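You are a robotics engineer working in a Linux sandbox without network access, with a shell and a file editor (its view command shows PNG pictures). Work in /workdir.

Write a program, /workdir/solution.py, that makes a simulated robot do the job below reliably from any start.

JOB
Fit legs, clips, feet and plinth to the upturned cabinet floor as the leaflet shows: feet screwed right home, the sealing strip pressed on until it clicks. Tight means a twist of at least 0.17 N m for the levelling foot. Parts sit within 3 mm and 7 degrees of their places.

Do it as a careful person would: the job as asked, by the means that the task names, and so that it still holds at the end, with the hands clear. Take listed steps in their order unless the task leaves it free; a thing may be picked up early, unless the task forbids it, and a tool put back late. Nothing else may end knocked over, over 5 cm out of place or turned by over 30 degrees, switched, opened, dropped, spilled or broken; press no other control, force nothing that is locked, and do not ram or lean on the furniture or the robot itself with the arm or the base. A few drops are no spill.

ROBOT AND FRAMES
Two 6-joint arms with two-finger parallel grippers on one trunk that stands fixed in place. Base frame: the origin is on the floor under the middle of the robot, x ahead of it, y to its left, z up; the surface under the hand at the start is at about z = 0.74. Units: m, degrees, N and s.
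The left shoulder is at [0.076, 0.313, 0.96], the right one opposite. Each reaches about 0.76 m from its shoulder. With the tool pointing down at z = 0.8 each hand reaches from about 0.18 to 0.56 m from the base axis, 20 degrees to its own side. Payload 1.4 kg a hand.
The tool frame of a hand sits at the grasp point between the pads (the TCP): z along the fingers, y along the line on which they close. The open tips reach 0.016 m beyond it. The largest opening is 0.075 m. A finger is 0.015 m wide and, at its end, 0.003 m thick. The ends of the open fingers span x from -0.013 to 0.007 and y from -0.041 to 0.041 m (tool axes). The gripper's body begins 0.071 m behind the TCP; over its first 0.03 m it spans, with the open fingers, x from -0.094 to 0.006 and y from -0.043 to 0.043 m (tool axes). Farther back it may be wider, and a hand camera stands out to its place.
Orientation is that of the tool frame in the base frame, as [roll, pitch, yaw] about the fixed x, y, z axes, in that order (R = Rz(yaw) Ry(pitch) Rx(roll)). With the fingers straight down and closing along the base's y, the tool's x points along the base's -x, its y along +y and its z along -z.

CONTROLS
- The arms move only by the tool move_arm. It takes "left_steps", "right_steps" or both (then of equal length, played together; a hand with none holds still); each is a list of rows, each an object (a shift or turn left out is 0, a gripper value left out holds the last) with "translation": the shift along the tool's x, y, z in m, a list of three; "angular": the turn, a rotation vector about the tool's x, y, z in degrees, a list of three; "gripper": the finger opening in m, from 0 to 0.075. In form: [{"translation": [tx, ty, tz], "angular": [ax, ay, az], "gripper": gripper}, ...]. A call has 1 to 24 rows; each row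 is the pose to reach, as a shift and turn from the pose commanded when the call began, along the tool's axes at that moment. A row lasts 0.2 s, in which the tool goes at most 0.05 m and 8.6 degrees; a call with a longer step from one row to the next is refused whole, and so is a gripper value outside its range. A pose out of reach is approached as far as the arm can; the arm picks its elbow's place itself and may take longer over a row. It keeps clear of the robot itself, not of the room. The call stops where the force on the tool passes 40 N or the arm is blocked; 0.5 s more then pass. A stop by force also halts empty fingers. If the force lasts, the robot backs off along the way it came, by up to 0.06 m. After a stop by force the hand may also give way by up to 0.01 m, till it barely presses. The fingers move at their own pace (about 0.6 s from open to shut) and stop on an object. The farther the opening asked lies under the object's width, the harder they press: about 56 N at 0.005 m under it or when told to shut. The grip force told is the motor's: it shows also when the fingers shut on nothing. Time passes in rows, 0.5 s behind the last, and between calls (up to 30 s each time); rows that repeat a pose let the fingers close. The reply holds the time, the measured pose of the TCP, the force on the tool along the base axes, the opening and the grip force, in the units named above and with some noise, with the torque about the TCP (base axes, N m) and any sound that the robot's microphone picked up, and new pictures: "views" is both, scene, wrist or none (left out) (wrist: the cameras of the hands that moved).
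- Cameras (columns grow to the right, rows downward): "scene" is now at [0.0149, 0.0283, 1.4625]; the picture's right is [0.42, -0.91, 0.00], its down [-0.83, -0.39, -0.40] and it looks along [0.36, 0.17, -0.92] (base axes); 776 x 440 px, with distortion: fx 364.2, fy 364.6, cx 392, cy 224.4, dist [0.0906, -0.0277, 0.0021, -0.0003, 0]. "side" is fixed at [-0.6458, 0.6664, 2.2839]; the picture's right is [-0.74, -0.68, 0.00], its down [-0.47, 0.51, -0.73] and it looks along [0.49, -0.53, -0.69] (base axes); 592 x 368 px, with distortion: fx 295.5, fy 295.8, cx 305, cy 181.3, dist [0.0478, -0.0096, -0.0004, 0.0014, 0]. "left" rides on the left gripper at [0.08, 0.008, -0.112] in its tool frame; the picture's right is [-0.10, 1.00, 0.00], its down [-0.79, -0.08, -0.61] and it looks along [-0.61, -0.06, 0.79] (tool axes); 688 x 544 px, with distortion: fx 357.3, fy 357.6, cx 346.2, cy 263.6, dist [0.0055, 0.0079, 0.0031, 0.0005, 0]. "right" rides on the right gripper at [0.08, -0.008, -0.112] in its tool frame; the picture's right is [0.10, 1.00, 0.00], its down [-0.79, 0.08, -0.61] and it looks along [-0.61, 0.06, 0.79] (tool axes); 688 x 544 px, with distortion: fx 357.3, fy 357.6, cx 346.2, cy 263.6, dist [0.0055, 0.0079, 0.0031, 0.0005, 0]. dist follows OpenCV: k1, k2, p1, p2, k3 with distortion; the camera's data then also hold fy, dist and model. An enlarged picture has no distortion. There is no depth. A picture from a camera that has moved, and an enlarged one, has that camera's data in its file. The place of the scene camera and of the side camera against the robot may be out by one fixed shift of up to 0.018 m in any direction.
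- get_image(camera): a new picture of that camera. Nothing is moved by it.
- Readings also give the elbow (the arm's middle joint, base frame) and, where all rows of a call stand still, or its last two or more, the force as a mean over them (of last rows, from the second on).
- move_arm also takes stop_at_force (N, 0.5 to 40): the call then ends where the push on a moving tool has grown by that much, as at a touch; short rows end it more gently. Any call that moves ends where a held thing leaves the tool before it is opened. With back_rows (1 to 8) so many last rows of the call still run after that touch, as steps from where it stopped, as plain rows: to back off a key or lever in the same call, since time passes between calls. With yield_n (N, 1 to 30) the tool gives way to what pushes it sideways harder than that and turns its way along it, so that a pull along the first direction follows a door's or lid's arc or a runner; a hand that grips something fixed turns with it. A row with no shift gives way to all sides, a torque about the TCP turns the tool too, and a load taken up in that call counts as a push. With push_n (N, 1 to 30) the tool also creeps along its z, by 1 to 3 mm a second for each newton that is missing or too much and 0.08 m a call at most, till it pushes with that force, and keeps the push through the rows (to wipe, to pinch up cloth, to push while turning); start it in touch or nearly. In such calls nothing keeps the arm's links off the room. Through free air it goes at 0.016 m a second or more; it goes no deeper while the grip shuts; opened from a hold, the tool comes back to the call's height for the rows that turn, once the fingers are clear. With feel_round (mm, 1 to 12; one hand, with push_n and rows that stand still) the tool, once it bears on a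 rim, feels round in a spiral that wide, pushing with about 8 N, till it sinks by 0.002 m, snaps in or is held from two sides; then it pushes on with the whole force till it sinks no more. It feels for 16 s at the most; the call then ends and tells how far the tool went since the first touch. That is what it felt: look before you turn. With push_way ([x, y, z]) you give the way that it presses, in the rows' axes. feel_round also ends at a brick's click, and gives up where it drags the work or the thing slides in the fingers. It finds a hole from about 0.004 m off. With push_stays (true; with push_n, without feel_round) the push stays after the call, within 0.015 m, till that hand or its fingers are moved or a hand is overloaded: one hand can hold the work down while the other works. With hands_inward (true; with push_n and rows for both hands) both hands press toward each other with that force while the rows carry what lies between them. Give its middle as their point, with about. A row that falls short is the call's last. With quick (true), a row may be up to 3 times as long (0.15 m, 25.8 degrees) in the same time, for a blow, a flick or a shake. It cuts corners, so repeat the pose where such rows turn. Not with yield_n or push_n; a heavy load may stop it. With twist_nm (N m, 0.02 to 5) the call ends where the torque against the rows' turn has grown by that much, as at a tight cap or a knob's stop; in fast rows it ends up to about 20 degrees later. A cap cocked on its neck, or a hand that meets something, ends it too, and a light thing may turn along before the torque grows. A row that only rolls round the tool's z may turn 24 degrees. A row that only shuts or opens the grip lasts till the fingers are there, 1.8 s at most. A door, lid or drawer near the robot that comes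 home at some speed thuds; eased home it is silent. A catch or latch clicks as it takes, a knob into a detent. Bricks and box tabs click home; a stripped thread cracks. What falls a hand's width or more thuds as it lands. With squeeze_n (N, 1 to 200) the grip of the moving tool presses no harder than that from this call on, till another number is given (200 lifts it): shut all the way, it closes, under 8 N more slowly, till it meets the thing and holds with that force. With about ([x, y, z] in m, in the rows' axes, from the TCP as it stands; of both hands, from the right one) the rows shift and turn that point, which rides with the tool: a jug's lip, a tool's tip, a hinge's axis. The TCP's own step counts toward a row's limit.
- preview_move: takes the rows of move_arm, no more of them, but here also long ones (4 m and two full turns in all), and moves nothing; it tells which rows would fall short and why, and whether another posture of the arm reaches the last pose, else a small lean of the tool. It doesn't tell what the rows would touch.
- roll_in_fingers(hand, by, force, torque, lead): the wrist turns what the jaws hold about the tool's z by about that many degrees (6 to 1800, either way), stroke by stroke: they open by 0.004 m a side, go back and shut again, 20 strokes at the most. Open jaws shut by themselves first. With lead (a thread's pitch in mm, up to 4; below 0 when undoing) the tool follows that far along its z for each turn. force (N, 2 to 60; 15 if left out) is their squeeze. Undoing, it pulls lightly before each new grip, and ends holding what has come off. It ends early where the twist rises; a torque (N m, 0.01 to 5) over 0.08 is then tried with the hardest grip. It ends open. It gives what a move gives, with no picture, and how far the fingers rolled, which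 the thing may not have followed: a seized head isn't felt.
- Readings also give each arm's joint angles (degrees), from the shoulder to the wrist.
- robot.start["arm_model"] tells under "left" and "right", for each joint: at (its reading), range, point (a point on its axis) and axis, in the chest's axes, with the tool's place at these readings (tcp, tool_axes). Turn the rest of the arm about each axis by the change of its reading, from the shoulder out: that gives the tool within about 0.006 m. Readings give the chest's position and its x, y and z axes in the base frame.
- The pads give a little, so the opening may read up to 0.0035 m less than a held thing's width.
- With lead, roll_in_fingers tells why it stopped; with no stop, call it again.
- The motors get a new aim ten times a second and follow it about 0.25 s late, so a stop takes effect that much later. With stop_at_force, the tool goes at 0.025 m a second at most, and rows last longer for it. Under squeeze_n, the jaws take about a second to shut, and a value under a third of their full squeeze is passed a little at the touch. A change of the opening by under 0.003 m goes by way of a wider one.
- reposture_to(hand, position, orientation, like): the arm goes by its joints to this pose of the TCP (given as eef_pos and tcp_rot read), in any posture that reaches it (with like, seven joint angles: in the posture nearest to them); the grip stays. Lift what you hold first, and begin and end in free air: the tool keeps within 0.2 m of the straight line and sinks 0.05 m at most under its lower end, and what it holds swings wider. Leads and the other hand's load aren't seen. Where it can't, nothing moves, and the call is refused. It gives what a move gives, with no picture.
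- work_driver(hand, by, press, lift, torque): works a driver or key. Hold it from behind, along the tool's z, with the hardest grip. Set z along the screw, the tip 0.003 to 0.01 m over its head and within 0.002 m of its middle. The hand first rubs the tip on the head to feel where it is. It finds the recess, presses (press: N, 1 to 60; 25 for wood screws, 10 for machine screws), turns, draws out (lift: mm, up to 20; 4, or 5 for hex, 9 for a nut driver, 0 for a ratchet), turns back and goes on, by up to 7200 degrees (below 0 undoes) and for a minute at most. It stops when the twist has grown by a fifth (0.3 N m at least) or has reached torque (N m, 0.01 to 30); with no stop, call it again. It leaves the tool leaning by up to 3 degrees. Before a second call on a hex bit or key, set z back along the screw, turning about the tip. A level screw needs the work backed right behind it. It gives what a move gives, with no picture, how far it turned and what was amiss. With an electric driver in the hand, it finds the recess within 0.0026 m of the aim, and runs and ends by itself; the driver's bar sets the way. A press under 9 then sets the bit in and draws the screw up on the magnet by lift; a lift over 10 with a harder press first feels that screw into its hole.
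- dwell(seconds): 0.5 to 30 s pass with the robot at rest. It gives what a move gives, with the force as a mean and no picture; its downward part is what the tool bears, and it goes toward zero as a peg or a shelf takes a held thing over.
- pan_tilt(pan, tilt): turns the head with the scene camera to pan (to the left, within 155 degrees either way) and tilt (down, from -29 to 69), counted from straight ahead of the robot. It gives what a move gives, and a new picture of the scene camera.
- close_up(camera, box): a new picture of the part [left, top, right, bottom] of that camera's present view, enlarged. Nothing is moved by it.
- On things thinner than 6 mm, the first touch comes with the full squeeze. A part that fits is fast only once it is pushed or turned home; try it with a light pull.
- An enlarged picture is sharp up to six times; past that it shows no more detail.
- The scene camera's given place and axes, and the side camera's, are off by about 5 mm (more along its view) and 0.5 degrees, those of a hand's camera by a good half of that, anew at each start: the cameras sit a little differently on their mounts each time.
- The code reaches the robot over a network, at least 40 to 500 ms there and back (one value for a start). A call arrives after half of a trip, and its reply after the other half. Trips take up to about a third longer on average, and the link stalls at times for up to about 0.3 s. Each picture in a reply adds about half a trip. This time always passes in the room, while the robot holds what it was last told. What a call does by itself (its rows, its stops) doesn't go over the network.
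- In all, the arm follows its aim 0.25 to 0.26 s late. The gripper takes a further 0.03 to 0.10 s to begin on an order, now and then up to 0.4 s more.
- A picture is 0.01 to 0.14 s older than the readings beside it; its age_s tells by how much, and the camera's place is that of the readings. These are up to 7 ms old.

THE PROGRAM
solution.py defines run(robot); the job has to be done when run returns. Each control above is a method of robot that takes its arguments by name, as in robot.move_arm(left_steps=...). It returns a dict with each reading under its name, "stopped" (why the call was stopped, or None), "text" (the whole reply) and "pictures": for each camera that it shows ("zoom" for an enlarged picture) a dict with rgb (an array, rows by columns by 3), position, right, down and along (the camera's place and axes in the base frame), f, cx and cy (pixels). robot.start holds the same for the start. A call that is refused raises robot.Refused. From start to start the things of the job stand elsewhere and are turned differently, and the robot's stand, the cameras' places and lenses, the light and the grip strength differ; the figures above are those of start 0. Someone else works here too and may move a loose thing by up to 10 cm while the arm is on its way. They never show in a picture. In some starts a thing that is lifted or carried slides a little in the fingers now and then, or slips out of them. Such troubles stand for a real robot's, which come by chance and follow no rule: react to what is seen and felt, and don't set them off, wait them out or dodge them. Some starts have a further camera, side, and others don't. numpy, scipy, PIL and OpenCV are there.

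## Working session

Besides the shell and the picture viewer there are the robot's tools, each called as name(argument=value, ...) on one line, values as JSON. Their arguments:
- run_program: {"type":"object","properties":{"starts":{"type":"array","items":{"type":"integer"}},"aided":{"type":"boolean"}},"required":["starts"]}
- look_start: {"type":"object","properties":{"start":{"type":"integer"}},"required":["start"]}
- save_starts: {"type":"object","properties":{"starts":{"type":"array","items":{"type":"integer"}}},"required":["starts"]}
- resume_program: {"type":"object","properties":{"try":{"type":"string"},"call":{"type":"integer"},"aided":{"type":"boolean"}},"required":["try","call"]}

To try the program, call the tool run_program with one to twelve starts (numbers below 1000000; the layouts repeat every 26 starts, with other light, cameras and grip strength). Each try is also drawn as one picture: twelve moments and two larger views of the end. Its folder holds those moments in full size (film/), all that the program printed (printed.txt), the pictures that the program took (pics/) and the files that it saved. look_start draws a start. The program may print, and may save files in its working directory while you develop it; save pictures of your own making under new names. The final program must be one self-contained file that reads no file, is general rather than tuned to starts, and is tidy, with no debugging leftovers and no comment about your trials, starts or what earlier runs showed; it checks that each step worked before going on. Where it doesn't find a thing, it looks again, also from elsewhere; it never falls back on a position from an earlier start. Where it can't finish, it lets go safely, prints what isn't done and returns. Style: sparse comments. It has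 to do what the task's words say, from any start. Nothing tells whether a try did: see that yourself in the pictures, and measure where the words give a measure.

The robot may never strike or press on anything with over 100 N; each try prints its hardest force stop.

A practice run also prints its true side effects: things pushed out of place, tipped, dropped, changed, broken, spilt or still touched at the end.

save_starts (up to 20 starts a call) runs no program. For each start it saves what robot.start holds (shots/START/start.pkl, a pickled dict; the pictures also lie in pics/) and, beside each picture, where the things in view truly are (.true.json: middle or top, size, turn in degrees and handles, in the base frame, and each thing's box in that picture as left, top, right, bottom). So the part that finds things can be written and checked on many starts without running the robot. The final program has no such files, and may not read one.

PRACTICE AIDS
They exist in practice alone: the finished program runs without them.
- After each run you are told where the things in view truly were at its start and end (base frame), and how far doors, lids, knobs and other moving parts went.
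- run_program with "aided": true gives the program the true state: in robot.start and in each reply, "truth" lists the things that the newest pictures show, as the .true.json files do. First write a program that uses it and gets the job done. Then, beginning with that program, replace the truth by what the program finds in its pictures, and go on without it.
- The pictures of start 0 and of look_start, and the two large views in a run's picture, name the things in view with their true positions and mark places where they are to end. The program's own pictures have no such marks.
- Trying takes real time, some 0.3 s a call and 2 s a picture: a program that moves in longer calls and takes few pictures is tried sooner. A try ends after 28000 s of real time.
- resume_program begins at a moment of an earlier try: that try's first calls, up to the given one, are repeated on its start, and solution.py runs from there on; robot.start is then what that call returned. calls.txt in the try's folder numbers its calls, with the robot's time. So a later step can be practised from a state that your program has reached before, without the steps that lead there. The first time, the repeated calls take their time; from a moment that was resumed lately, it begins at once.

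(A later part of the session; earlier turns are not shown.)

```bash
cd /workdir && cat src/find.py && cat exp/bench_long.py
```

```text
# ---------------------------------------------------------------- finding things

PLAN_CELL, PLAN_CORNER, PLAN_SIZE = 0.004, np.array([0.0, -0.8]), (260, 450)


def mosaic(whole, tiles, frame):
    """One sharp view made of enlarged parts of a picture."""
    f = np.median([tile['f'] for tile in tiles])
    low = np.min([-np.array([t['cx'], t['cy']]) / t['f'] for t in tiles], 0)
    high = np.max([(np.array(t['rgb'].shape[1::-1]) - [t['cx'], t['cy']]) / t['f'] for t in tiles], 0)
    size, centre = ((high - low) * f).astype(int), -low * f

    def warped(view, image):
        k = view.f / f
        return cv2.warpAffine(image, np.column_stack([np.diag(k), view.c - k * (centre - 0.5)]), tuple(size),
                              flags=cv2.INTER_LINEAR | cv2.WARP_INVERSE_MAP)

    coarse = warped(whole, whole.rgb)
    rgb = coarse.copy()
    for tile in (View(tile, frame) for tile in tiles):
        sharp, inside = warped(tile, tile.rgb), warped(tile, np.full(tile.rgb.shape[:2], 255, np.uint8)) == 255
        plain = inside & (coarse.max(-1) < 235) & (coarse.max(-1) > 30)
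        gain = coarse[plain].mean(0) / sharp[plain].mean(0) if plain.any() else 1
        rgb[inside] = np.where(sharp[inside] > 250, 255, np.minimum(sharp[inside] * gain, 255))
    return View({'rgb': rgb, 'f': f, 'cx': centre[0], 'cy': centre[1]}, frame)


def plan_view(view, z):
    """The tones of a picture, laid out as seen from above on the plane at this height."""
    cells = np.stack(np.meshgrid(*map(np.arange, PLAN_SIZE), indexing='ij'), -1)
    pixels = view.project(np.concatenate([PLAN_CORNER + PLAN_CELL * cells, np.full(PLAN_SIZE + (1,), z)], -1))[0]
    return view.tone(pixels, 2)


def match_plan(plan, shape, turns, paint, method):
    """The pose on the table at which a flat shape, painted by its materials, is most like the plan view."""
    half = int(shape.radius / PLAN_CELL) + 4
    cells = np.stack(np.meshgrid(*[np.arange(-half, half + 1)] * 2, indexing='ij'), -1).reshape(-1, 2)
    solids = Solids([Frame(np.eye(4), None, shape)])
    hit = solids.cast(5 * UP, unit(np.column_stack([cells * PLAN_CELL, np.full(len(cells), -5.0)])))[1]
    hit = hit.reshape(2 * half + 1, -1)
    drawn = paint[np.where(hit < 0, TABLE, solids.materials[hit])].astype(np.float32)
    mask = cv2.dilate((hit >= 0).astype(np.uint8), np.ones((7, 7)))
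    best = (-1, 0, 0, 0)
    for turn in turns:
        M = cv2.getRotationMatrix2D((half, half), turn, 1)
        score = cv2.matchTemplate(plan, cv2.warpAffine(drawn, M, mask.shape), method,
                                  mask=cv2.warpAffine(mask, M, mask.shape, flags=cv2.INTER_NEAREST))
        _, top, _, (j, i) = cv2.minMaxLoc(np.where(np.isfinite(score), score, 0))
        best = max(best, (top, turn, i, j))
    _, turn, i, j = best
    return pose(rz(turn), [*(PLAN_CORNER + PLAN_CELL * np.array([i + half, j + half])), TABLE_Z])


def level(turn, shift):
    """The spread of a thing that lies flat on the table."""
    return spreads((0.01, 0.01, turn), (shift, shift, 0.01))


def families(step, span, *leans):
    return [[rz(turn) @ lean for turn in range(0, span, step)] for lean in leans]


I3 = np.eye(3)
COUNT = {PLINTH: 1, STRIP: 1, LEG: 4, FOOT: 4, CLIP: 2}
SAME = {LEG: [pose(rz(turn)) for turn in range(0, 360, 90)], FOOT: [pose(rz(turn)) for turn in range(0, 360, 15)],
        CLIP: [at(), at(z=20) @ pose(ry(180))], PLINTH: [at()], STRIP: [at(), pose(rz(180))], LEAFLET: [at()]}
RESTS = {
    LEG: families(18, 90, I3, rx(180)) + families(15, 360, ry(94), ry(76), ry(104)) + families(45, 360, ry(20)),
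    FOOT: [[I3], [rx(180)]] + families(30, 360, ry(23), ry(70)),
    CLIP: families(15, 360, I3, rx(22), rx(-22), ry(22), ry(-22), ry(90)),
    PLINTH: families(6, 360, I3, rx(10), rx(-10), rx(90), rx(-90)),
    STRIP: families(4, 180, I3, rx(180)) + families(4, 360, rx(90)),
    LEAFLET: [[rz(turn) for turn in range(-130, -49, 4)]]}
LOOKALIKES = {
    LEG: [rz(30), rz(60), rx(180), rx(180) @ rz(45)],
    FOOT: [rx(180)],
    CLIP: [rz(90), rz(180), rz(270)],
    PLINTH: [ry(180), rz(180), rx(180)],
    STRIP: [rx(180)],
    LEAFLET: []}


class Study:
    """A view at half size, with how well each material suits each pixel and what is known to be there."""

    def __init__(self, view, bodies):
        self.view = view
        tone = view.tones[2].copy()
        label = render(view, bodies + view.hiders, 2)[1]
        excess, known = tone - TONES[label], np.isin(label, (TABLE, WOOD))
        cast = np.median(excess[known if known.sum() > 1500 else label != ROBOT], 0)
        known = (known & (np.linalg.norm((excess - cast)[..., 1:], axis=-1) < 0.05)).astype(np.float32)
        light, weight = (cv2.GaussianBlur(image, (0, 0), 14) for image in (known * (excess - cast)[..., 0], known))
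        tone[..., 0] -= light / (weight + 0.03)
        self.odds = likelihoods(tone - cast)
        # A black part beside the wood takes on its tint.
        np.maximum(self.odds[BLACK], self.odds[WOOD], out=self.odds[BLACK], where=view.tones[2][..., 0] - cast[0] < -1.3)
        self.anything = np.maximum(self.odds[[WOOD, BROWN, ORANGE, TABLE]].max(0) - 1.5, self.odds[[BLACK, GREY]].max(0) - 3)
        self.odds = self.odds.astype(np.float16)
        self.explain(bodies)

    def explain(self, bodies):
        self.near, self.label = render(self.view, bodies + self.view.hiders, 2)
        blind = cv2.dilate(np.isin(self.label, (ROBOT, UNKNOWN)).astype(np.uint8), np.ones((7, 7)))
        self.open, self.plain = (blind == 0).astype(np.float32), self.anything.copy()
        for material in set(np.unique(self.label)) - {ROBOT, UNKNOWN}:
            there = cv2.dilate((self.label == material).astype(np.uint8), np.ones((3, 3))) > 0
            self.plain[there] = np.maximum(self.plain, self.odds[material])[there]

    def evidence(self, material):
        """From -1 to 1: whether this material suits each pixel better than what is known to be there."""
        return np.clip((self.odds[material] - self.plain) / 1.5, -1, 1) * self.open

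    def shows(self, points):
        pixels, depth = self.view.project(points)
        column, row = np.clip(pixels // 2, 0, np.array(self.near.shape[::-1]) - 1).astype(int).T
        return self.view.inside(pixels, 15) & (self.near[row, column] * (depth - 0.015) < 1) & (depth > 0)

    def box(self, body, stride=2):
        spots = self.view.project(apply(body.pose, body.shape.corners))[0] / stride
        return np.clip([spots.min(0), spots.max(0)], -200, 200 + self.view.size // stride).astype(int) + [[0], [1]]

    def judge(self, body):
        """The evidence for a body, and the area where it would stand out from what is behind it (square metres)."""
        (a, b), (c, d) = box = np.clip(self.box(body), 0, self.near.shape[::-1])
        near, label = render(self.view, [body], 2, box)
        row, column = np.nonzero((near > self.near[b:d, a:c] * 0.995) & (near > 0) & (self.open[b:d, a:c] > 0)
                                 & (label != self.label[b:d, a:c]))
        area = (2 / self.view.f[0] / near[row, column]) ** 2
        odds = self.odds[label[row, column], row + b, column + a] - self.plain[row + b, column + a]
        return float(np.clip(odds / 1.5, -1, 1) @ area), float(area.sum())

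    def blobs(self, shape):
        """Unexplained patches of a shape's material: their area and their middle pixel."""
        mask = (cv2.blur(self.evidence(shape.materials[0]), (3, 3)) > 0.35).astype(np.uint8)
        if shape is not CLIP:
            mask = cv2.morphologyEx(mask, cv2.MORPH_OPEN, np.ones((3, 3)))
        _, _, stats, middles = cv2.connectedComponentsWithStats(cv2.morphologyEx(mask, cv2.MORPH_CLOSE, np.ones((5, 5))))
        depths = self.view.project(self.view.ground(2 * middles[1:], TABLE_Z + 0.03))[1]
        areas = stats[1:, 4] * (2 * depths / self.view.f[0]) ** 2
        return [(area, 2 * middle) for area, middle, depth in zip(areas, middles[1:], depths)
                if area > 0.008 * shape.radius and 0.08 < depth < self.view.f[0] / 550]

    def landed(self, shape, turns, pixels, terrain):
        """Poses of a shape, so turned, that has come down along these pixels' rays onto the terrain."""
        points = (surface(shape) - shape.middle) @ np.swapaxes(turns, 1, 2)
        rises = np.arange(0, 0.12, 0.003)
        heights = TABLE_Z - points[..., 2].min(1)[:, None] + rises
        middles = np.stack([self.view.ground(pixels, z[:, None]) for z in heights.T], 1)
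        poses = np.tile(np.eye(4), (len(turns), 1, 1))
        for T, R, spots, way in zip(poses, turns, points, middles):
            sunk = terrain.height(way[:, None] + spots) - way[:, None, 2] - spots[:, 2]
            cost = np.clip(sunk, 0, 0.015).mean(1) + 0.03 * rises - 0.5 * np.minimum(sunk.max(1), 0)
            T[:3, :3], T[:3, 3] = R, way[cost.argmin()] - R @ shape.middle
        return poses

    def guesses(self, shape, pixel, terrain):
        """For each way of resting, the bodies whose outlines best cover the evidence near a pixel."""
        depth = self.view.project(self.view.ground(pixel, TABLE_Z + 0.03))[1]
        size = shape.radius * self.view.f[0] / depth
        k = int(np.clip(size / (100 if shape.radius > 0.1 else 50) + 0.5, 1, 4))
        evidence, pad = self.evidence(shape.materials[0]) * (self.near * (depth - shape.radius) < 1), 400
        evidence = np.pad(cv2.blur(evidence, (k | 1, k | 1))[::k, ::k], pad)
        ranked = []
        for turns in map(np.array, RESTS[shape]):
            pixels, reach = np.tile(pixel, (len(turns), 1)), min(int(0.4 * size / k) + 1, 150)
            for _ in range(2):
                scores = []
                for T, spot in zip(self.landed(shape, turns, pixels, terrain), pixels):
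                    body = Frame(T, None, shape)
                    box = self.box(body, 2 * k)
                    outline = (render(self.view, [body], 2 * k, box)[1] == shape.materials[0]).astype(np.float32)
                    (a, b), (c, d) = box + pad + [[-reach], [reach]]
                    _, score, _, shift = cv2.minMaxLoc(cv2.matchTemplate(evidence[b:d, a:c], outline, cv2.TM_CCORR))
                    spot += 2 * k * (np.array(shift) - reach)
                    scores.append(score)
                order = np.argsort(scores)[::-1][:len(turns) // 2 + 1]
                turns, pixels, reach = turns[order], pixels[order], reach // 3 + 1
            poses = self.landed(shape, turns, pixels, terrain)
            unlike = [i for i, T in enumerate(poses) if turn_between(shape, T, poses[0]) > 30][:1]
            ranked += [(scores[order[i]], Frame(poses[i], None, shape)) for i in [0] + unlike]
        top = max(score for score, _ in ranked)
        return [body for score, body in sorted(ranked, key=lambda entry: -entry[0]) if score >= top - 0.4 * abs(top)][:9]


def turn_between(shape, A, B):
    return min(gap(A, B @ same)[1] for same in SAME[shape])


def round_middle(body, turn, shift):
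    """The spread of turns about a body's middle and of shifts, along the base's axes."""
    R = body.pose[:3, :3]
    return spreads(turn, shift, pose(R, -R @ body.shape.middle))


def unrest(body, terrain):
    """How far a body would still drop or topple; it may be a little beside where it is thought to be."""
    leans = np.array([I3] + [rz(turn) @ rx(10) @ rz(-turn) for turn in range(0, 360, 45)])
    points = (surface(body.shape, 0.005) - body.shape.middle) @ np.swapaxes(leans @ body.pose[:3, :3], 1, 2)
    drops = []
    for shift in np.array([(0, 0, 0), (3, 0, 0), (-3, 0, 0), (0, 3, 0), (0, -3, 0)]) * MM:
        rest = (terrain.height(body.middle + shift + points) - points[..., 2]).max(1)
        drops.append(rest[0] - rest.min() + 0.3 * min(abs(body.middle[2] - rest[0]), 0.008))
    return min(drops)


def edge_score(traced):
    return sum(((e.trust > 0.15) & (abs(e.misses()) < 1.6)).sum() - 0.5 * len(e.trust) for e in traced)


def matched(views, body, bodies, radius=2.5):
    traced = trace(views, [body], bodies, 600)
    for edges in traced:
        edges.match(radius)
    return traced


def slide(views, body, bodies):
    """Moves a long body along itself to where its ends show, and fits it there."""
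    start, scores = body.local, {}
    for shift in range(-100, 101, 4):
        body.local = start @ at(x=shift)
        scores[shift] = edge_score(matched(views, body, bodies, 3)) - 3 * (abs(shift) > 4)
    body.local = start @ at(x=max(scores, key=scores.get))
    body.expect(body.spread + spreads(0.1, (4, 0.1, 0.1)))
    return fit(views, [body], bodies, [body], (4, 2.5, 2))


def merit(body, studies, traced):
    """How much of the pictures a body explains (square metres), and how well, from 0 to 2."""
    evidence, area = np.sum([study.judge(body) for study in studies], 0)
    share, count = support(traced, within=1.8)
    plausible = count >= 25 and share > 0.45 and evidence > 0.1 * area
    return evidence + edge_score(traced) * body.shape.spacing * 6 * MM ** 2, evidence / area + share if plausible else 0


def lookalikes(body):
    centre = pose(None, body.shape.middle if body.shape is not CLIP else (0, 0, 0.01))
    return [Frame(body.pose @ centre @ pose(R) @ inv(centre), None, body.shape) for R in LOOKALIKES[body.shape]]


def best_guess(guesses, study, studies, bodies, terrain):
    """Fits guessed bodies to the pictures. Returns the best one, and how well they bear it out."""
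    shape, spot = guesses[0].shape, guesses[0].middle
    others = [other for other in studies if other is not study and other.judge(guesses[0])[1] > 0.008 * shape.radius]
    studies = [study] + sorted(others, key=lambda other: other.view.project(spot)[1] / other.view.f[0])[:2]
    views = [other.view for other in studies]

    def tried(body):
        scene, loose = bodies + [body], round_middle(body, 2 if shape.radius > 0.1 else 6, (4, 4, 2))
        loose += spreads((5 * (shape is PLINTH) + 0.01, 0.01, 0.01), 0.01)
        body.expect(loose)
        search(views[0], trace(views[:1], [body], scene), body, loose, 300)
        fit(views[:1], [body], scene, [body], (4, 2.5), 150)
        if len(views) > 1:
            ray = np.append(np.zeros(3), unit(apply(inv(body.pose), views[0].frame.pose[:3, 3]) - shape.middle))
            search(views[1], trace(views[1:2], [body], scene), body, body.spread * 4 + np.outer(ray, ray) * 0.006 ** 2, 200)
            body.expect(loose)
        traced = fit(views, [body], scene, [body], (5, 3.5, 2.5, 2), 150)
        score, quality = merit(body, studies, traced)
        score += 0.0004 * (shape is PLINTH) * body.pose[:3, 2] @ [0, 0.7, 1] - 0.15 * unrest(body, terrain)
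        DEBUG(shape, body, (score, quality), studies, traced, terrain)  #D
        return score, quality, body

    best = max(map(tried, guesses), key=lambda result: result[0])
    if best[1] > 0.8:
        best = max([best, *map(tried, lookalikes(best[2]))], key=lambda result: result[0])
        if shape in (PLINTH, STRIP):
            return best[2], merit(best[2], studies, slide(views, best[2], bodies + [best[2]]))[1]
    return best[2], best[1]


def detect(shape, count, studies, bodies, terrain):
    """Finds up to count more bodies of a shape."""
    found, tried, table = {}, [], Solids([body for body in bodies if body.shape.materials[0] == TABLE])
    while sum(quality > 1.5 for quality in found.values()) < count and len(tried) < count + 6:
        blobs = [(area, pixel, study) for study in studies for area, pixel in study.blobs(shape)
                 if not any(study is other and np.linalg.norm(pixel - spot) < 12 for spot, other in tried)]
        if not blobs:
            break
        _, pixel, study = max(blobs, key=lambda blob: blob[0])
        tried.append((pixel, study))
        body, quality = best_guess(study.guesses(shape, pixel, terrain), study, studies, bodies + list(found), terrain)
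        on_table = table.distance(np.array([[*body.middle[:2], TABLE_Z]]), 1.0)[0] < 0.025
        if quality > 1.1 and on_table and all(np.linalg.norm(body.middle - other.middle) > 0.028 for other in found):
            found[body] = quality
            for study in studies:
                study.explain(bodies + list(found))
    return sorted(found, key=found.get, reverse=True)[:count]
exec(open('/workdir/exp/lib.py').read())
import re,io,contextlib
# replays examine / check_load / after-insert refit of long parts; prints errors against truth in the part's axes
def err(part,r,W):
    T=[t for t in r.truth if t['name']==TRUE_NAMES[part.shape]]
    if not T or r.floor is None: return None
    t=T[0]; d=apply(W.floor.pose@inv(truth_pose(r.floor,FLOOR)),t['centre'])-part.middle
    return np.r_[part.pose[:3,:3].T@d*1e3, angle(part.pose[:3,2],UP)-t['tilt']]
name=sys.argv[1]; shape={'strip':STRIP,'plinth':PLINTH}[name]; ims=[]
for run in sys.argv[2:]:
    txt=open(f'/workdir/runs/{run}/out.txt').read()
    ev=sorted({(int(c),k) for c,k in re.findall(r'\[(\d+) \d+\] (refit|examine) '+NAME[shape],txt)})
    fitted={int(c) for c in re.findall(r'\[(\d+) \d+\] (?:FITTED '+NAME[shape]+'|TROUBLE the '+NAME[shape]+' is not in its place)',txt)}
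    cps=[int(p[-8:-4]) for p in sorted(glob.glob(f'/workdir/runs/{run}/cp*.pkl'))]; seg=None; out=[]
    for c,k in ev:
        if not any(p<c for p in cps): continue
        s=max(p for p in cps if p<c)
        if s!=seg:
            job,L,r=at_call(run,s); W=job.world; seg=s; studies=[]; dead=False
            for e in L[:s+1]:
                if e.get('truth') and e['pictures']: r.floor=next((t for t in e['truth'] if t['name']=='cabinet floor'),r.floor)
            part=next((p for p in W.parts if p.shape is shape),None); _l=W.look; W.look=lambda a,again=False,_l=_l:_l(a,False)
        if part is None or dead: continue
        zoom=L[c]['call']=='close_up'; arm=None
        with contextlib.redirect_stdout(io.StringIO()) as so:
            try:
                while r.n<c-zoom:
                    a=feed(job,L,r,r.n+1); e=L[r.n]
                    if a is None: continue
                    arm=a; g=e['kw'][a.hand+'_steps'][-1].get('gripper')
                    if g==0 and a.load is None and a.grip_force>20 and 0.012<a.width<0.03:
                        G=inv(part.pose)@a.pose; U=usual_grasps(shape); a.partner.load=None
                        y=np.array([0,np.sign(G[1,1]),0]); z=unit(G[:3,2]*[1,0,1]); G=pose(np.stack([np.cross(y,z),y,z],1),[G[0,3],U.poses[0,1,3],G[2,3]]); a.hold(part,G)
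                    if g and g>0.02 and a.load is not None and a.grip_force<10: part.put(part.pose); a.load=None
                    if a.picture is not None and r.n<c-zoom: W.look(a)
                truth=r.truth
                if zoom: r.close_up=lambda **kw:unpack(L[c])
                t0=time.time(); tag='?'
                if k=='examine': tag='ex %.2f'%W.examine(arm,part,studies)
                elif arm.load is not None: arm.mishaps=0; tag='held %d m%d'%(W.check_load(arm,shape is PLINTH),arm.mishaps)
                elif c in fitted:
                    slot=next(s for s in job.slots if s.shape is shape); same=min(SAME[shape],key=lambda S:gap(slot.pose@S,part.pose)[1]); views=W.views_of(arm,part); part.put(slot.pose@same); part.expect(spreads(1.5,(0.8,0.8,5)))
                    sh,_=W.refit(views,part,spreads(2,(2,2,6))); tag='seat %.2f %d'%(sh,slot.holds(part))
                else: continue
            except Trouble as tr: tag='TROUBLE'; dead=True
        e=err(part,r,W); bad=e is not None and (np.linalg.norm(e[:3])>(3 if tag[:2]=='se' else 5) or abs(e[3])>3.5) or tag in('TROUBLE',) or tag.startswith('held 0') or tag.endswith('m2')
        out.append('%s%d %s %s'%('**' if bad else '',c,tag,'' if e is None else ','.join('%.0f'%(round(v)+0.0) for v in e)) if bad or os.environ.get('ALL') else '.')
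        if os.environ.get('V')==str(c): print(so.getvalue())
    print(run,' '.join(out),flush=True)
```

```bash
cd /workdir && cat src/parts.py && sed -n 226,240p src/job.py && cat src/plan.py
```

```text
# ---------------------------------------------------------------- the things (sizes in mm)

TABLE_Z = 0.74
SOCKETS = [(x, y) for y in (-80, 80) for x in (-105, 105)]
LEG_SEAT, CLIP_SEAT, FOOT_SEAT, LEG_TOP = 21.0, 20.3, 79.3, 94.0
PLINTH_SEAT, STRIP_SEAT = at(0, -114.2, 18), at(0, -8, 89)


def floor_shape():
    s = Shape(6)
    s.box(WHITE, (-150, 150), (-134.7, 135), (0, 18))
    s.block(BLUE, (-150, 150), (-135, -134.7), (0, 17.95))
    arrow = [(-22, -55), (22, -55), (0, -95)]
    s.solid(BLUE, [(x, y, z) for x, y in arrow for z in (17, 18.2)])
    for i in range(3):
        s.line((*arrow[i - 1], 18.2), (*arrow[i], 18.2))
    for x, y in SOCKETS:
        s.square(BLACK, 62, (18, 21), x, y)
        s.collar(BLACK, 35.5, 23, (21, 38), x, y)
    return s.done()


def board_shape(side):
    s = Shape(6)
    s.box(WOOD, (-125, 125), (-165, 165), (0, 12))
    for y in (20, 115):
        s.collar(WOOD, 44, 24, (12, 31), 85 * side, y)
    if side > 0:
        for x, y in itertools.product((-105.5, -78.5), (-67, 53)):
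            s.box(WOOD, (x, x + 8), (y, y + 14), (12, 32))
    return s.done()


def leg_shape():
    s = Shape(3)
    s.chamfer(BLACK, (22.1, 18), (3, 0))
    s.square(BLACK, 22.1, (3, 17))
    s.square(BLACK, 36, (17, CLIP_SEAT))
    s.square(BLACK, 30, (CLIP_SEAT, 43.5))
    s.chamfer(BLACK, (30, 26), (43.5, 46.6))
    s.cylinder(BLACK, 27.8, (46.6, 81.5))
    s.cylinder(BLACK, 21.7, (81.5, LEG_TOP))
    return s.done()


def clip_shape():
    s = Shape(2.5)
    s.collar(ORANGE, 40, 31.7, (0, 20))
    s.box(ORANGE, (-3, 3), (-27.2, -20), (1.8, 18.4))
    s.box(ORANGE, (-9.1, 9.1), (-31.3, -27.2), (1.8, 18.4))
    return s.done()


def foot_shape():
    s = Shape(3)
    s.cylinder(GREY, 36.1, (0, 18.7))
    s.cylinder(BLACK, 22, (-0.1, 1))
    s.cylinder(GREY, 49, (18.7, 29))
    s.cylinder(GREY, 41.7, (29, 31))
    return s.done()


def plinth_shape():
    s = Shape(5)
    s.box(BROWN, (-150, 150), (-16, 0), (0, 100))
    for x in (-105, 105):
        s.box(STEEL, (x - 24, x + 24), (0, 2), (13.5, 60.3))
        for k in (-1, 1):
            s.box(STEEL, (x + k * 10.5, x + k * 14.6), (2, 7.8), (13.5, 60.3))
            s.box(STEEL, (x + k * 4.45, x + k * 14.6), (7.8, 11.7), (13.5, 60.3))
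    return s.done()


def strip_shape():
    s = Shape(6)
    s.block(PALE, (-150, 150), (-11.3, 11.3), (11, 14))
    for k in (-1, 1):
        s.block(PALE, (-150, 150), (k * 8.8, k * 11.3), (0, 11))
    s.outline((-150, 150), (-11.3, 11.3), (0, 14))
    s.outline((-150, 150), (-8.8, 8.8), (0, 11))
    return s.done()


def leaflet_shape(material):
    s = Shape(8)
    sheet = [(-210, 0, 0), (210, 0, 0), (210, 151, 262), (-210, 151, 262)]
    s.solid(material, sheet + [(x, y + 3, z) for x, y, z in sheet])
    s.solid(UNKNOWN, [(x, y, z) for x in (-190, 190) for y, z in ((6, 0), (140, 232), (193, 0))])
    for i in range(4):
        s.line(sheet[i - 1], sheet[i])
    return s.done()


FINGER = [(14.7, -5.9, 6.0, 2.9), (-15, -27.6, 8.0, 6.6), (-42, -58, 10.7, 14.5), (-55, -90, 12, 18.7), (-69, -95, 6, 28)]


def finger_shape(side):
    s = Shape()
    cuts = [[(a, 0, z), (b, 0, z), (b, side * thick, z), (a + 3, side * thick, z)] for z, a, b, thick in FINGER]
    for near, far in zip(cuts, cuts[1:]):
        s.solid(ROBOT, near + far)
    return s.done()


def block_shape(material, *blocks):
    s = Shape()
    for block in blocks:
        s.block(material, *block)
    return s.done()


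FLOOR, LEG, CLIP, FOOT, PLINTH, STRIP = (floor_shape(), leg_shape(), clip_shape(), foot_shape(),
                                         plinth_shape(), strip_shape())
LEAFLET, LEAFLET_STAND = leaflet_shape(WHITE), leaflet_shape(UNKNOWN)
HAND = block_shape(ROBOT, ((-94, 8), (-62, 62), (-110, -67)), ((-76, -12), (-32, 32), (-200, -110)))
SLAB = block_shape(ROBOT, ((-150, 144), (-420, 420), (810, 842)), *(((0, 120), (y, y + 120), (842, 1010)) for y in (-360, 240)))
SLAB_SHADE = block_shape(ROBOT, ((-150, 176), (-445, 445), (810, 860)))
NAME = {PLINTH: 'plinth', STRIP: 'sealing strip', LEG: 'leg', FOOT: 'foot', CLIP: 'clip'}

    @property
    def pose(self):
        return self.world.floor.pose @ self.seat @ at(z=THREAD * (self.shape is FOOT))

    def holds(self, part):
        offset = apply(inv(self.pose), part.middle) / MM - part.shape.middle / MM
        low, high = {FOOT: (-THREAD - 3, 8), STRIP: (-3, 9)}.get(self.shape, (-3, 3))
        return (np.linalg.norm(offset[:2]) < 3 and low < offset[2] < high
                and turn_between(self.shape, part.pose, self.pose) < 7 + 3 * (self.shape is FOOT))


class Job:
    def __init__(self, robot):
        self.world = World(robot)


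# ---------------------------------------------------------------- grasps and paths

def hand_probe():
    """Points on the hand: place (mm), the finger they ride on, how far open, and the room they need (mm)."""
    rows = []
    heights, *outline = np.array(FINGER[::-1]).T
    for z in (14.7, 7, -3, -15, -28, -42, -49, -55, -69):
        a, b, thick = (np.interp(z, heights, part) for part in outline)
        for x, side in itertools.product(np.linspace(a, b, int((b - a) / (7 - z / 8)) + 2), (-1, 1)):
            need = max(0, -z / 10)
            rows += [(x, 0, z, side, 0, need), (x, side * thick, z, side, 1, need)]
    for x, y in itertools.product(np.linspace(-94, 8, 6), np.linspace(-1, 1, 5)):
        rows += [(x, 45 * y, -69, 0, 0, 8), (x, 62 * y, -102, 0, 0, 10)]
    for z, t in itertools.product((-125, -160, -195), np.arange(6) * math.pi / 3):
        rows.append((-44 + 36 * math.cos(t), 36 * math.sin(t), z, 0, 0, 12))
    rows += [(x, y, z, 0, 0, 8) for x, y, z in itertools.product((64, 98), (-22, 0, 22), (-96, -130))]
    rows += [(x, 0, -118, 0, 0, 10) for x in (20, 42)]
    return np.array(rows, float)


PROBE = hand_probe()
NEED = PROBE[:, 5] * MM
PLAY_ROOM = 0.012
TIP = np.array([0, 0, 0.0147])


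def hand_points(width, opening, probe=PROBE):
    """The probe's points in the tool's frame, for fingers that sweep between two widths."""
    width, opening = np.asarray(width)[..., None], np.asarray(opening)[..., None]
    return probe[:, :3] * MM + (probe[:, 3] * np.where(probe[:, 4], opening, width) / 2)[..., None] * [0, 1, 0]


@functools.lru_cache(None)
def surface(shape, step=0.012):
    """Points along the edges of a shape, and across it."""
    points = np.concatenate([shape.lines[:, :3], shape.corners, shape.centres])
    return points[np.unique((points / step).round(), axis=0, return_index=True)[1]]


def fewest(costs, count):
    order = np.argsort(costs)[:count]
    return order[np.isfinite(costs[order])]


class Grasps:
    """Ways to hold a part: the tool's pose in the part's frame, the width between the pads, and a cost.
    The hand, so far open, may start askew of that pose; the part then turns to it as the fingers shut."""

    def __init__(self, poses, widths, costs, starts, openings):
        self.poses, self.widths, self.costs, self.starts, self.openings = poses, widths, costs, starts, openings

    def __getitem__(self, index):
        return Grasps(*(values[index] for values in vars(self).values()))

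    def __add__(self, other):
        return Grasps(*map(np.concatenate, zip(vars(self).values(), vars(other).values())))

    def dearer(self, costs):
        return Grasps(self.poses, self.widths, self.costs + costs, self.starts, self.openings)

    def best(self, count, chance=0):
        return self[fewest(self.costs + chance * DICE.random(len(self.costs)), count)]

    def play(self, shape):
        """The room between the open fingers and the part; 0 where the hand, open or shut, would be in its way."""
        solids = Solids([Frame(np.eye(4), None, shape)])
        shut, wide = (solids.distance(carried(poses, hand_points(widths, widths)).reshape(-1, 3), 0.01).reshape(-1, len(PROBE))
                      for poses, widths in ((self.poses, self.widths + 0.002), (self.starts, self.openings)))
        return wide.min(1).clip(0) * (shut > np.where(PROBE[:, 3], 0, 0.004)).all(1)


def grasp_table(rows):
    """Grasps from rows of: a spot between the pads, the hand's turn and tilt, the TCP's depth short of it, width, cost."""
    rows = np.array(rows, float)
    turn, tilt, depth, width, cost = rows.T[3:]
    poses = np.tile(np.eye(4), (len(rows), 1, 1))
    poses[:, :3, :3] = Rotation.from_euler('yz', np.column_stack([180 - tilt, turn]), degrees=True).as_matrix()
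    poses[:, :3, 3] = (rows[:, :3] - depth[:, None] * poses[:, :3, 2]) * MM
    return Grasps(poses, width * MM, cost, poses.copy(), width * MM + PLAY_ROOM)


@functools.lru_cache(None)
def usual_grasps(shape):
    every, turns, tilts = itertools.product, range(0, 360, 15), range(-180, 180, 15)

    def slant(tilt):
        return (math.sin(math.radians(tilt)) / 0.8) ** 2

    if shape is LEG:
        rows = [(0, 0, 66, turn, tilt, depth, 27.8, depth / 12 + (tilt / 70) ** 2)
                for turn, tilt, depth in every(turns, tilts, (1, 8)) if abs(tilt) <= (135 if depth > 1 else 60)]
    elif shape is CLIP:
        rows = [(0, -5.65 * ends, z, turn, tilt, 7, 40 + 11.3 * ends, ends + abs(z - 10) / 5 + slant(tilt))
                for (turn, ends), tilt, z in every(((0, 1), (90, 0), (180, 1), (270, 0)), range(-180, 180, 10), (3, 6, 8, 10, 12, 14, 17))]
    elif shape is FOOT:
        rows = [(0, 0, z, turn, tilt, depth, 49, (min(abs(tilt), 90) / 70) ** 2 + (z - 24) / 2)
                for turn, tilt, (z, depth) in every(turns, tilts, ((24, 3), (26, 8))) if z == 24 or abs(tilt) < 90]
        rows += [(0, 0, 10, turn, tilt, 8, 36.1, 1) for turn, tilt in every(turns, tilts) if abs(tilt) >= 135]
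    elif shape is PLINTH:
        rows = [(x, -8, z, turn, tilt, 0, 16, (x / 50) ** 2 + slant(tilt))
                for turn, tilt, x, z in every((0, 180), tilts, range(-135, 136, 15), (14, 86)) if (abs(tilt) <= 90) == (z > 50)]
    else:
        rows = [(x, 0, z, turn, tilt, 9, 22.6, (x / 70) ** 2 + abs(z - 7) / 4 + slant(tilt))
                for turn, tilt, x, z in every((0, 180), tilts, range(-100, 101, 25), (5, 7, 9))]
    grasps = grasp_table(rows)
    return grasps[grasps.play(shape) > 0]


@functools.lru_cache(None)
def alike(shape):
    """Which usual grasp each one becomes when the part is turned to where it looks the same."""
    poses = usual_grasps(shape).poses
    tree = KDTree(poses.reshape(-1, 16))
    return np.array([tree.query((same @ poses).reshape(-1, 16))[1] for same in SAME[shape]])


# Where else a part can be pinched: a box of spots, the hand's turns, the width, whether that is a square's, the skew.
ROUND = range(0, 360, 2)
PINCHES = {
    LEG: [((0, 0, 50), (0, 0, 78), ROUND, 27.8, 0, 5), ((0, 0, 85), (0, 0, 91), ROUND, 21.7, 0, 4),
          ((0, 0, 24), (0, 0, 40), ROUND, 30, 1, 5), ((0, 0, 6), (0, 0, 13), ROUND, 22.1, 1, 5)],
    CLIP: [((0, -12, 7), (0, 12, 13), (90, 270), 40, 0, 9), ((-3, -5.65, 7), (3, -5.65, 13), (0, 180), 51.3, 0, 7)],
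    FOOT: [((0, 0, 23), (0, 0, 25), ROUND, 49, 0, 5), ((0, 0, 6), (0, 0, 13), ROUND, 36.1, 0, 5)],
    PLINTH: [((-140, -8, z - 6), (140, -8, z + 6), (0, 180), 16, 0, 2) for z in (16, 84)]
    + [((x, 5, 22), (x, 7, 52), (90, 270), 29.2, 0, 3) for x in (-105, 105)],
    STRIP: [((-120, 0, 6), (120, 0, 8), (0, 180), 22.6, 0, 3)]}


def odd_grasps(part, terrain, seed):
    """Many more grasps, for a part that is hard to get at: those from above whose fingertips are free."""
    dice, rows, skews, count = np.random.default_rng(seed), [], [], 120000 // len(PINCHES[part.shape])
    for low, high, turns, width, square, skew in PINCHES[part.shape]:
        spots, turn, depth = dice.uniform(low, high, (count, 3)), dice.choice(turns, count), dice.uniform(0, 16, count)
        lever = np.linalg.norm(spots * MM - part.shape.middle, axis=1) / part.shape.radius
        skews.append(dice.normal(0, skew, (count, 3)) * [1, 0, 1])
        cornered = square * abs(np.sin(np.radians(2 * turn)))
        cost = 3 + (depth / 10) ** 4 + 6 * lever ** 2 + 6 * cornered ** 2 + (skews[-1] ** 2).sum(1) / skew ** 2 / 3
        rows.append(np.column_stack([spots, turn, dice.uniform(-180, 180, count), depth, width * np.sqrt(1 + cornered), cost]))
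    grasps = grasp_table(np.concatenate(rows))
    grasps.starts[:, :3, :3] = grasps.poses[:, :3, :3] @ Rotation.from_rotvec(np.concatenate(skews), True).as_matrix()
    grasps.starts[:, :3, 3] += 0.008 * (grasps.poses - grasps.starts)[:, :3, 2]
    grasps.openings = grasps.widths + dice.uniform(0.005, 0.02, len(grasps.widths))
    grasps = grasps[grasps.starts[:, :3, 2] @ part.pose[2, :3] < 0]
    tips = carried(part.pose @ grasps.starts, hand_points(grasps.widths, grasps.openings, PROBE[PROBE[:, 2] > 14]))
    return grasps[(terrain.height(tips) < tips[..., 2]).all(1)]


class Terrain:
    """The height of all that stands on the table, also widened by each of several margins."""

    CELL, CORNER, SIZE = 0.002, np.array([-0.2, -0.75]), np.array([560, 880])
    MARGINS = np.array([0, 1, 2, 3, 5, 7, 10, 14]) * CELL

    def __init__(self, bodies, overhead):
        self.overhead = Solids(overhead)
        height = np.full(self.SIZE, TABLE_Z, np.float32)
        for body in bodies:
            T = body.pose
            for planes, (_, corners) in zip(body.shape.planes @ inv(T), body.shape.solids):
                cells = self.cells(apply(T, corners))
                (x0, y0), (x1, y1) = cells.min(0), cells.max(0) + 1
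                x, y = (self.CORNER[i] + self.CELL * np.arange(a, b) for i, (a, b) in enumerate(((x0, x1), (y0, y1))))
                top, bottom = 9.0, -9.0
                for a, b, c, d in planes[planes[:, :3].any(1)]:
                    level = (0.0004 - d - a * x[:, None] - b * y) / (c if abs(c) > 1e-6 else 1e-6)
                    top, bottom = (top, np.maximum(bottom, level)) if c < -1e-6 else (np.minimum(top, level), bottom)
                np.maximum(height[x0:x1, y0:y1], np.where(top > bottom, top, 0), out=height[x0:x1, y0:y1])
        layers = [height]
        for step in range(1, 15):
            height = cv2.dilate(height, cv2.getStructuringElement(cv2.MORPH_RECT if step % 2 else cv2.MORPH_CROSS, (3, 3)))
            if np.isclose(self.MARGINS, step * self.CELL).any():
                layers.append(height)
        self.layers = np.stack(layers, -1)

    def cells(self, points):
        return np.clip(np.rint((points[..., :2] - self.CORNER) / self.CELL).astype(int), 0, self.SIZE - 1)

    def height(self, points, layer=0):
        cells = self.cells(points)
        return self.layers[cells[..., 0], cells[..., 1], layer]

    def room(self, points, need):
        """The least level room round each set of points beyond what they need; below 0 where they touch."""
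        free = (self.height(points, slice(None)) < (points[..., 2] - need - 0.0015)[..., None]).sum(-1)
        return np.minimum((np.append(-0.004, self.MARGINS)[free] - need).min(-1), self.headroom(points))

    def headroom(self, points):
        """The least room that each set of points keeps from the walls and the robot itself."""
        return self.overhead.distance(points.reshape(-1, 3), 0.06).reshape(points.shape[:-1]).min(-1, initial=1) - 0.022


def way_out(poses):
    """The direction in which the open hand leaves a grasp: upward between the pads' planes, or backward."""
    closing = poses[..., :3, 1]
    up = UP - closing * closing[..., 2:]
    return unit(np.where(abs(closing[..., 2:]) < 0.5, up, -poses[..., :3, 2]))


def pose_costs(arm, poses, widths, openings, terrain, rise):
    """How awkward each tool pose is for the arm; infinite where it is out of reach or touches something."""
    out = way_out(poses)
    raised = poses.copy()
    raised[:, :3, 3] += rise * out
    g, room = arm.roughly(poses)
    room = np.minimum(room, arm.roughly(raised)[1] + 2)
    gazing_off = np.clip(poses[:, 2, :3] @ [-0.61, 0, 0.79] + 0.6, 0, 0.6)
    costs = np.where(room > 3, 12 / np.maximum(room, 3) + (g[:, 4] / 1.2) ** 2 + 6 * gazing_off, np.inf)
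    some = np.flatnonzero(room > 3)
    for chunk in np.array_split(some, len(some) // 400 + 1):
        points = carried(poses[chunk], hand_points(widths[chunk], openings[chunk]))
        free = np.minimum(terrain.room(points, NEED), terrain.room(arm.motor(g[chunk]), 0.012))
        slanted = np.flatnonzero((out[chunk, 2] < 0.98) & (free >= 0))
        for share in (0.4, 1.0):
            moved = points[slanted] + share * rise * out[chunk][slanted, None]
            free[slanted] = np.minimum(free[slanted], terrain.room(moved, NEED))
        costs[chunk] += np.where(free >= 0, 0.008 / np.maximum(free, 0.0007), np.inf)
    return costs


def find_path(arm, goal, terrain, load=None, opening=OPEN):
    """Joint goals that lead to the goal clear of the terrain, and how deep the best way still cuts in."""
    points, start = hand_points(opening, opening)[::2], arm.goal
    berth = np.full(4 + len(points), 0.035)
    if load is not None:
        points = np.concatenate([points, held := apply(load.local, surface(load.shape))])
        berth = np.append(berth, 0.03 + 0.17 * np.linalg.norm(held, axis=1))

    def cut(path):
        steps = np.concatenate([np.linspace(a, b, int(abs(b - a).max() / 0.05) + 2) for a, b in zip(path, path[1:])])
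        poses, _, joints = chain(arm.hand, steps + arm.errors[ZERO])
        spots = np.concatenate([arm.motor(steps), carried(arm.base @ poses, points)], 1)
        links = np.concatenate([joints[:, 2:5], (joints[:, 2:3] + joints[:, 3:4]) / 2], 1) - 0.04 * UP
        depth = np.maximum((terrain.height(spots, 4) + 0.01 - spots[..., 2]).max(1),
                           (terrain.height(links, 7) - links[..., 2]).max(1))
        close = np.maximum((terrain.height(spots, 7) + berth - spots[..., 2]).max(1), 0)
        headroom = np.minimum(terrain.headroom(spots), terrain.headroom(links[:, 1:3] + 0.04 * UP) - 0.03)
        depth = np.maximum(depth, 0.01 - headroom)
        hard = np.maximum((terrain.height(spots, 1) - spots[..., 2]).max(1), -headroom - 0.01).clip(0)
        return (300 * np.clip(depth, 0, 0.03).sum() + 30 * np.minimum(close, 0.05).sum() + 20 * (hard > 0).sum()
                + np.maximum(spots[..., 2].min(1) - 0.92, 0).sum() * (load is not None)), hard.max()

    def raised(g, rise, back):
        T = chain(arm.hand, g)[0]
        higher, room = inverse(arm.hand, shifted(T, rise * UP - back * unit((T[:3, 3] - root(arm.hand)) * [1, 1, 0])))
        return higher if room > 1 else g - [0, 2.2 * rise, 0, 0, 0, 0]

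    paths = [[start, goal]]
    for rise, back in ((0.04, 0), (0.08, 0), (0.08, 0.06), (0.14, 0.03), (0.2, 0.08)):
        first, last = raised(start, rise, back), raised(goal, rise, back)
        paths += [[start, first, goal], [start, last, goal], [start, first, last, goal],
                  [start, raised((start + goal) / 2, rise, back), goal],
                  [start, first, raised((start + goal) / 2, rise + 0.04, back + 0.03), last, goal]]

    def length(path):
        return np.linalg.norm(np.diff(path, axis=0) * [1.5, 1.5, 1.5, 0.7, 0.7, 0.5], axis=1).sum()

    def detour(path):
        i = DICE.integers(1, len(path))
        via = path[i - 1] + DICE.random() * (path[i] - path[i - 1]) + DICE.normal(0, 0.4 * DICE.random(), 6)
        return path[:i] + [np.clip(via, LOW + 0.03, HIGH - 0.03)] + path[i + (i < len(path) - 1 and DICE.random() < 0.5):]

    least, depth, best = np.inf, 0, None
    for _ in range(15):
        for path in sorted(paths, key=length):
            if length(path) < least:
                cost, deep = cut(path)
                if length(path) + cost < least:
                    least, depth, best = length(path) + cost, deep, path
        if depth <= 0:
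            break
        paths = [detour(best) for _ in range(40)]
    return best[1:], depth


def viewpoints(arm, points, worth, distance, terrain, solids, clear=0.03):
    """The tool poses from which the hand's camera sees the most worth of these points, each with its score."""
    count = 4000
    aims = points[DICE.choice(len(points), count, p=worth / worth.sum())]
    back = unit(UP + DICE.normal(size=(count, 3)) * [0.45, 0.45, 0])
    right = unit(np.cross(DICE.normal(size=(count, 3)), back))
    cameras = np.tile(np.eye(4), (count, 1, 1))
    cameras[:, :3, :3] = np.stack([right, np.cross(right, back), -back], -1) @ rx(-19)
    cameras[:, :3, 3] = aims + back * distance * DICE.uniform(0.85, 1.2, (count, 1))
    g, room = arm.roughly(cameras @ arm.tool.local)
    good = np.flatnonzero(room > 8)
    spots = np.concatenate([arm.motor(g[good]), carried(cameras[good] @ arm.tool.local, hand_points(OPEN, OPEN)[::2])], 1)
    good = good[(terrain.room(spots, clear) > -clear + 0.02) & (terrain.headroom(spots) > 0.02)]
    if not len(good):
        return []
    q = carried(np.linalg.inv(cameras[good]), points)
    u, v = q[..., 0] / np.maximum(q[..., 2], 0.01), q[..., 1] / np.maximum(q[..., 2], 0.01)
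    seen = (abs(u) < 0.85) & (abs(v) < 0.62) & (v < -0.2 + 2 * np.maximum(abs(u) - 0.3, 0))
    sharp = np.minimum(distance / np.linalg.norm(q, axis=-1), 1) ** 2
    fresh = np.minimum(np.linalg.norm(cameras[good, :3, 3] - arm.camera.pose[:3, 3], axis=1) / 0.12, 1)
    scores = (seen * sharp) @ worth * fresh / (1 + 0.1 * np.linalg.norm(g[good] - arm.goal, axis=1))
    options = []
    for i in np.argsort(-scores)[:60]:
        sight = points - cameras[good[i], :3, 3]
        open_view = seen[i] & (solids.cast(cameras[good[i], :3, 3], unit(sight))[0] > np.linalg.norm(sight, axis=1) - 0.01)
        options.append((scores[i] * (open_view @ worth) / (seen[i] @ worth + 1e-9), cameras[good[i]] @ arm.tool.local))
    return sorted(options, key=lambda option: -option[0])
```

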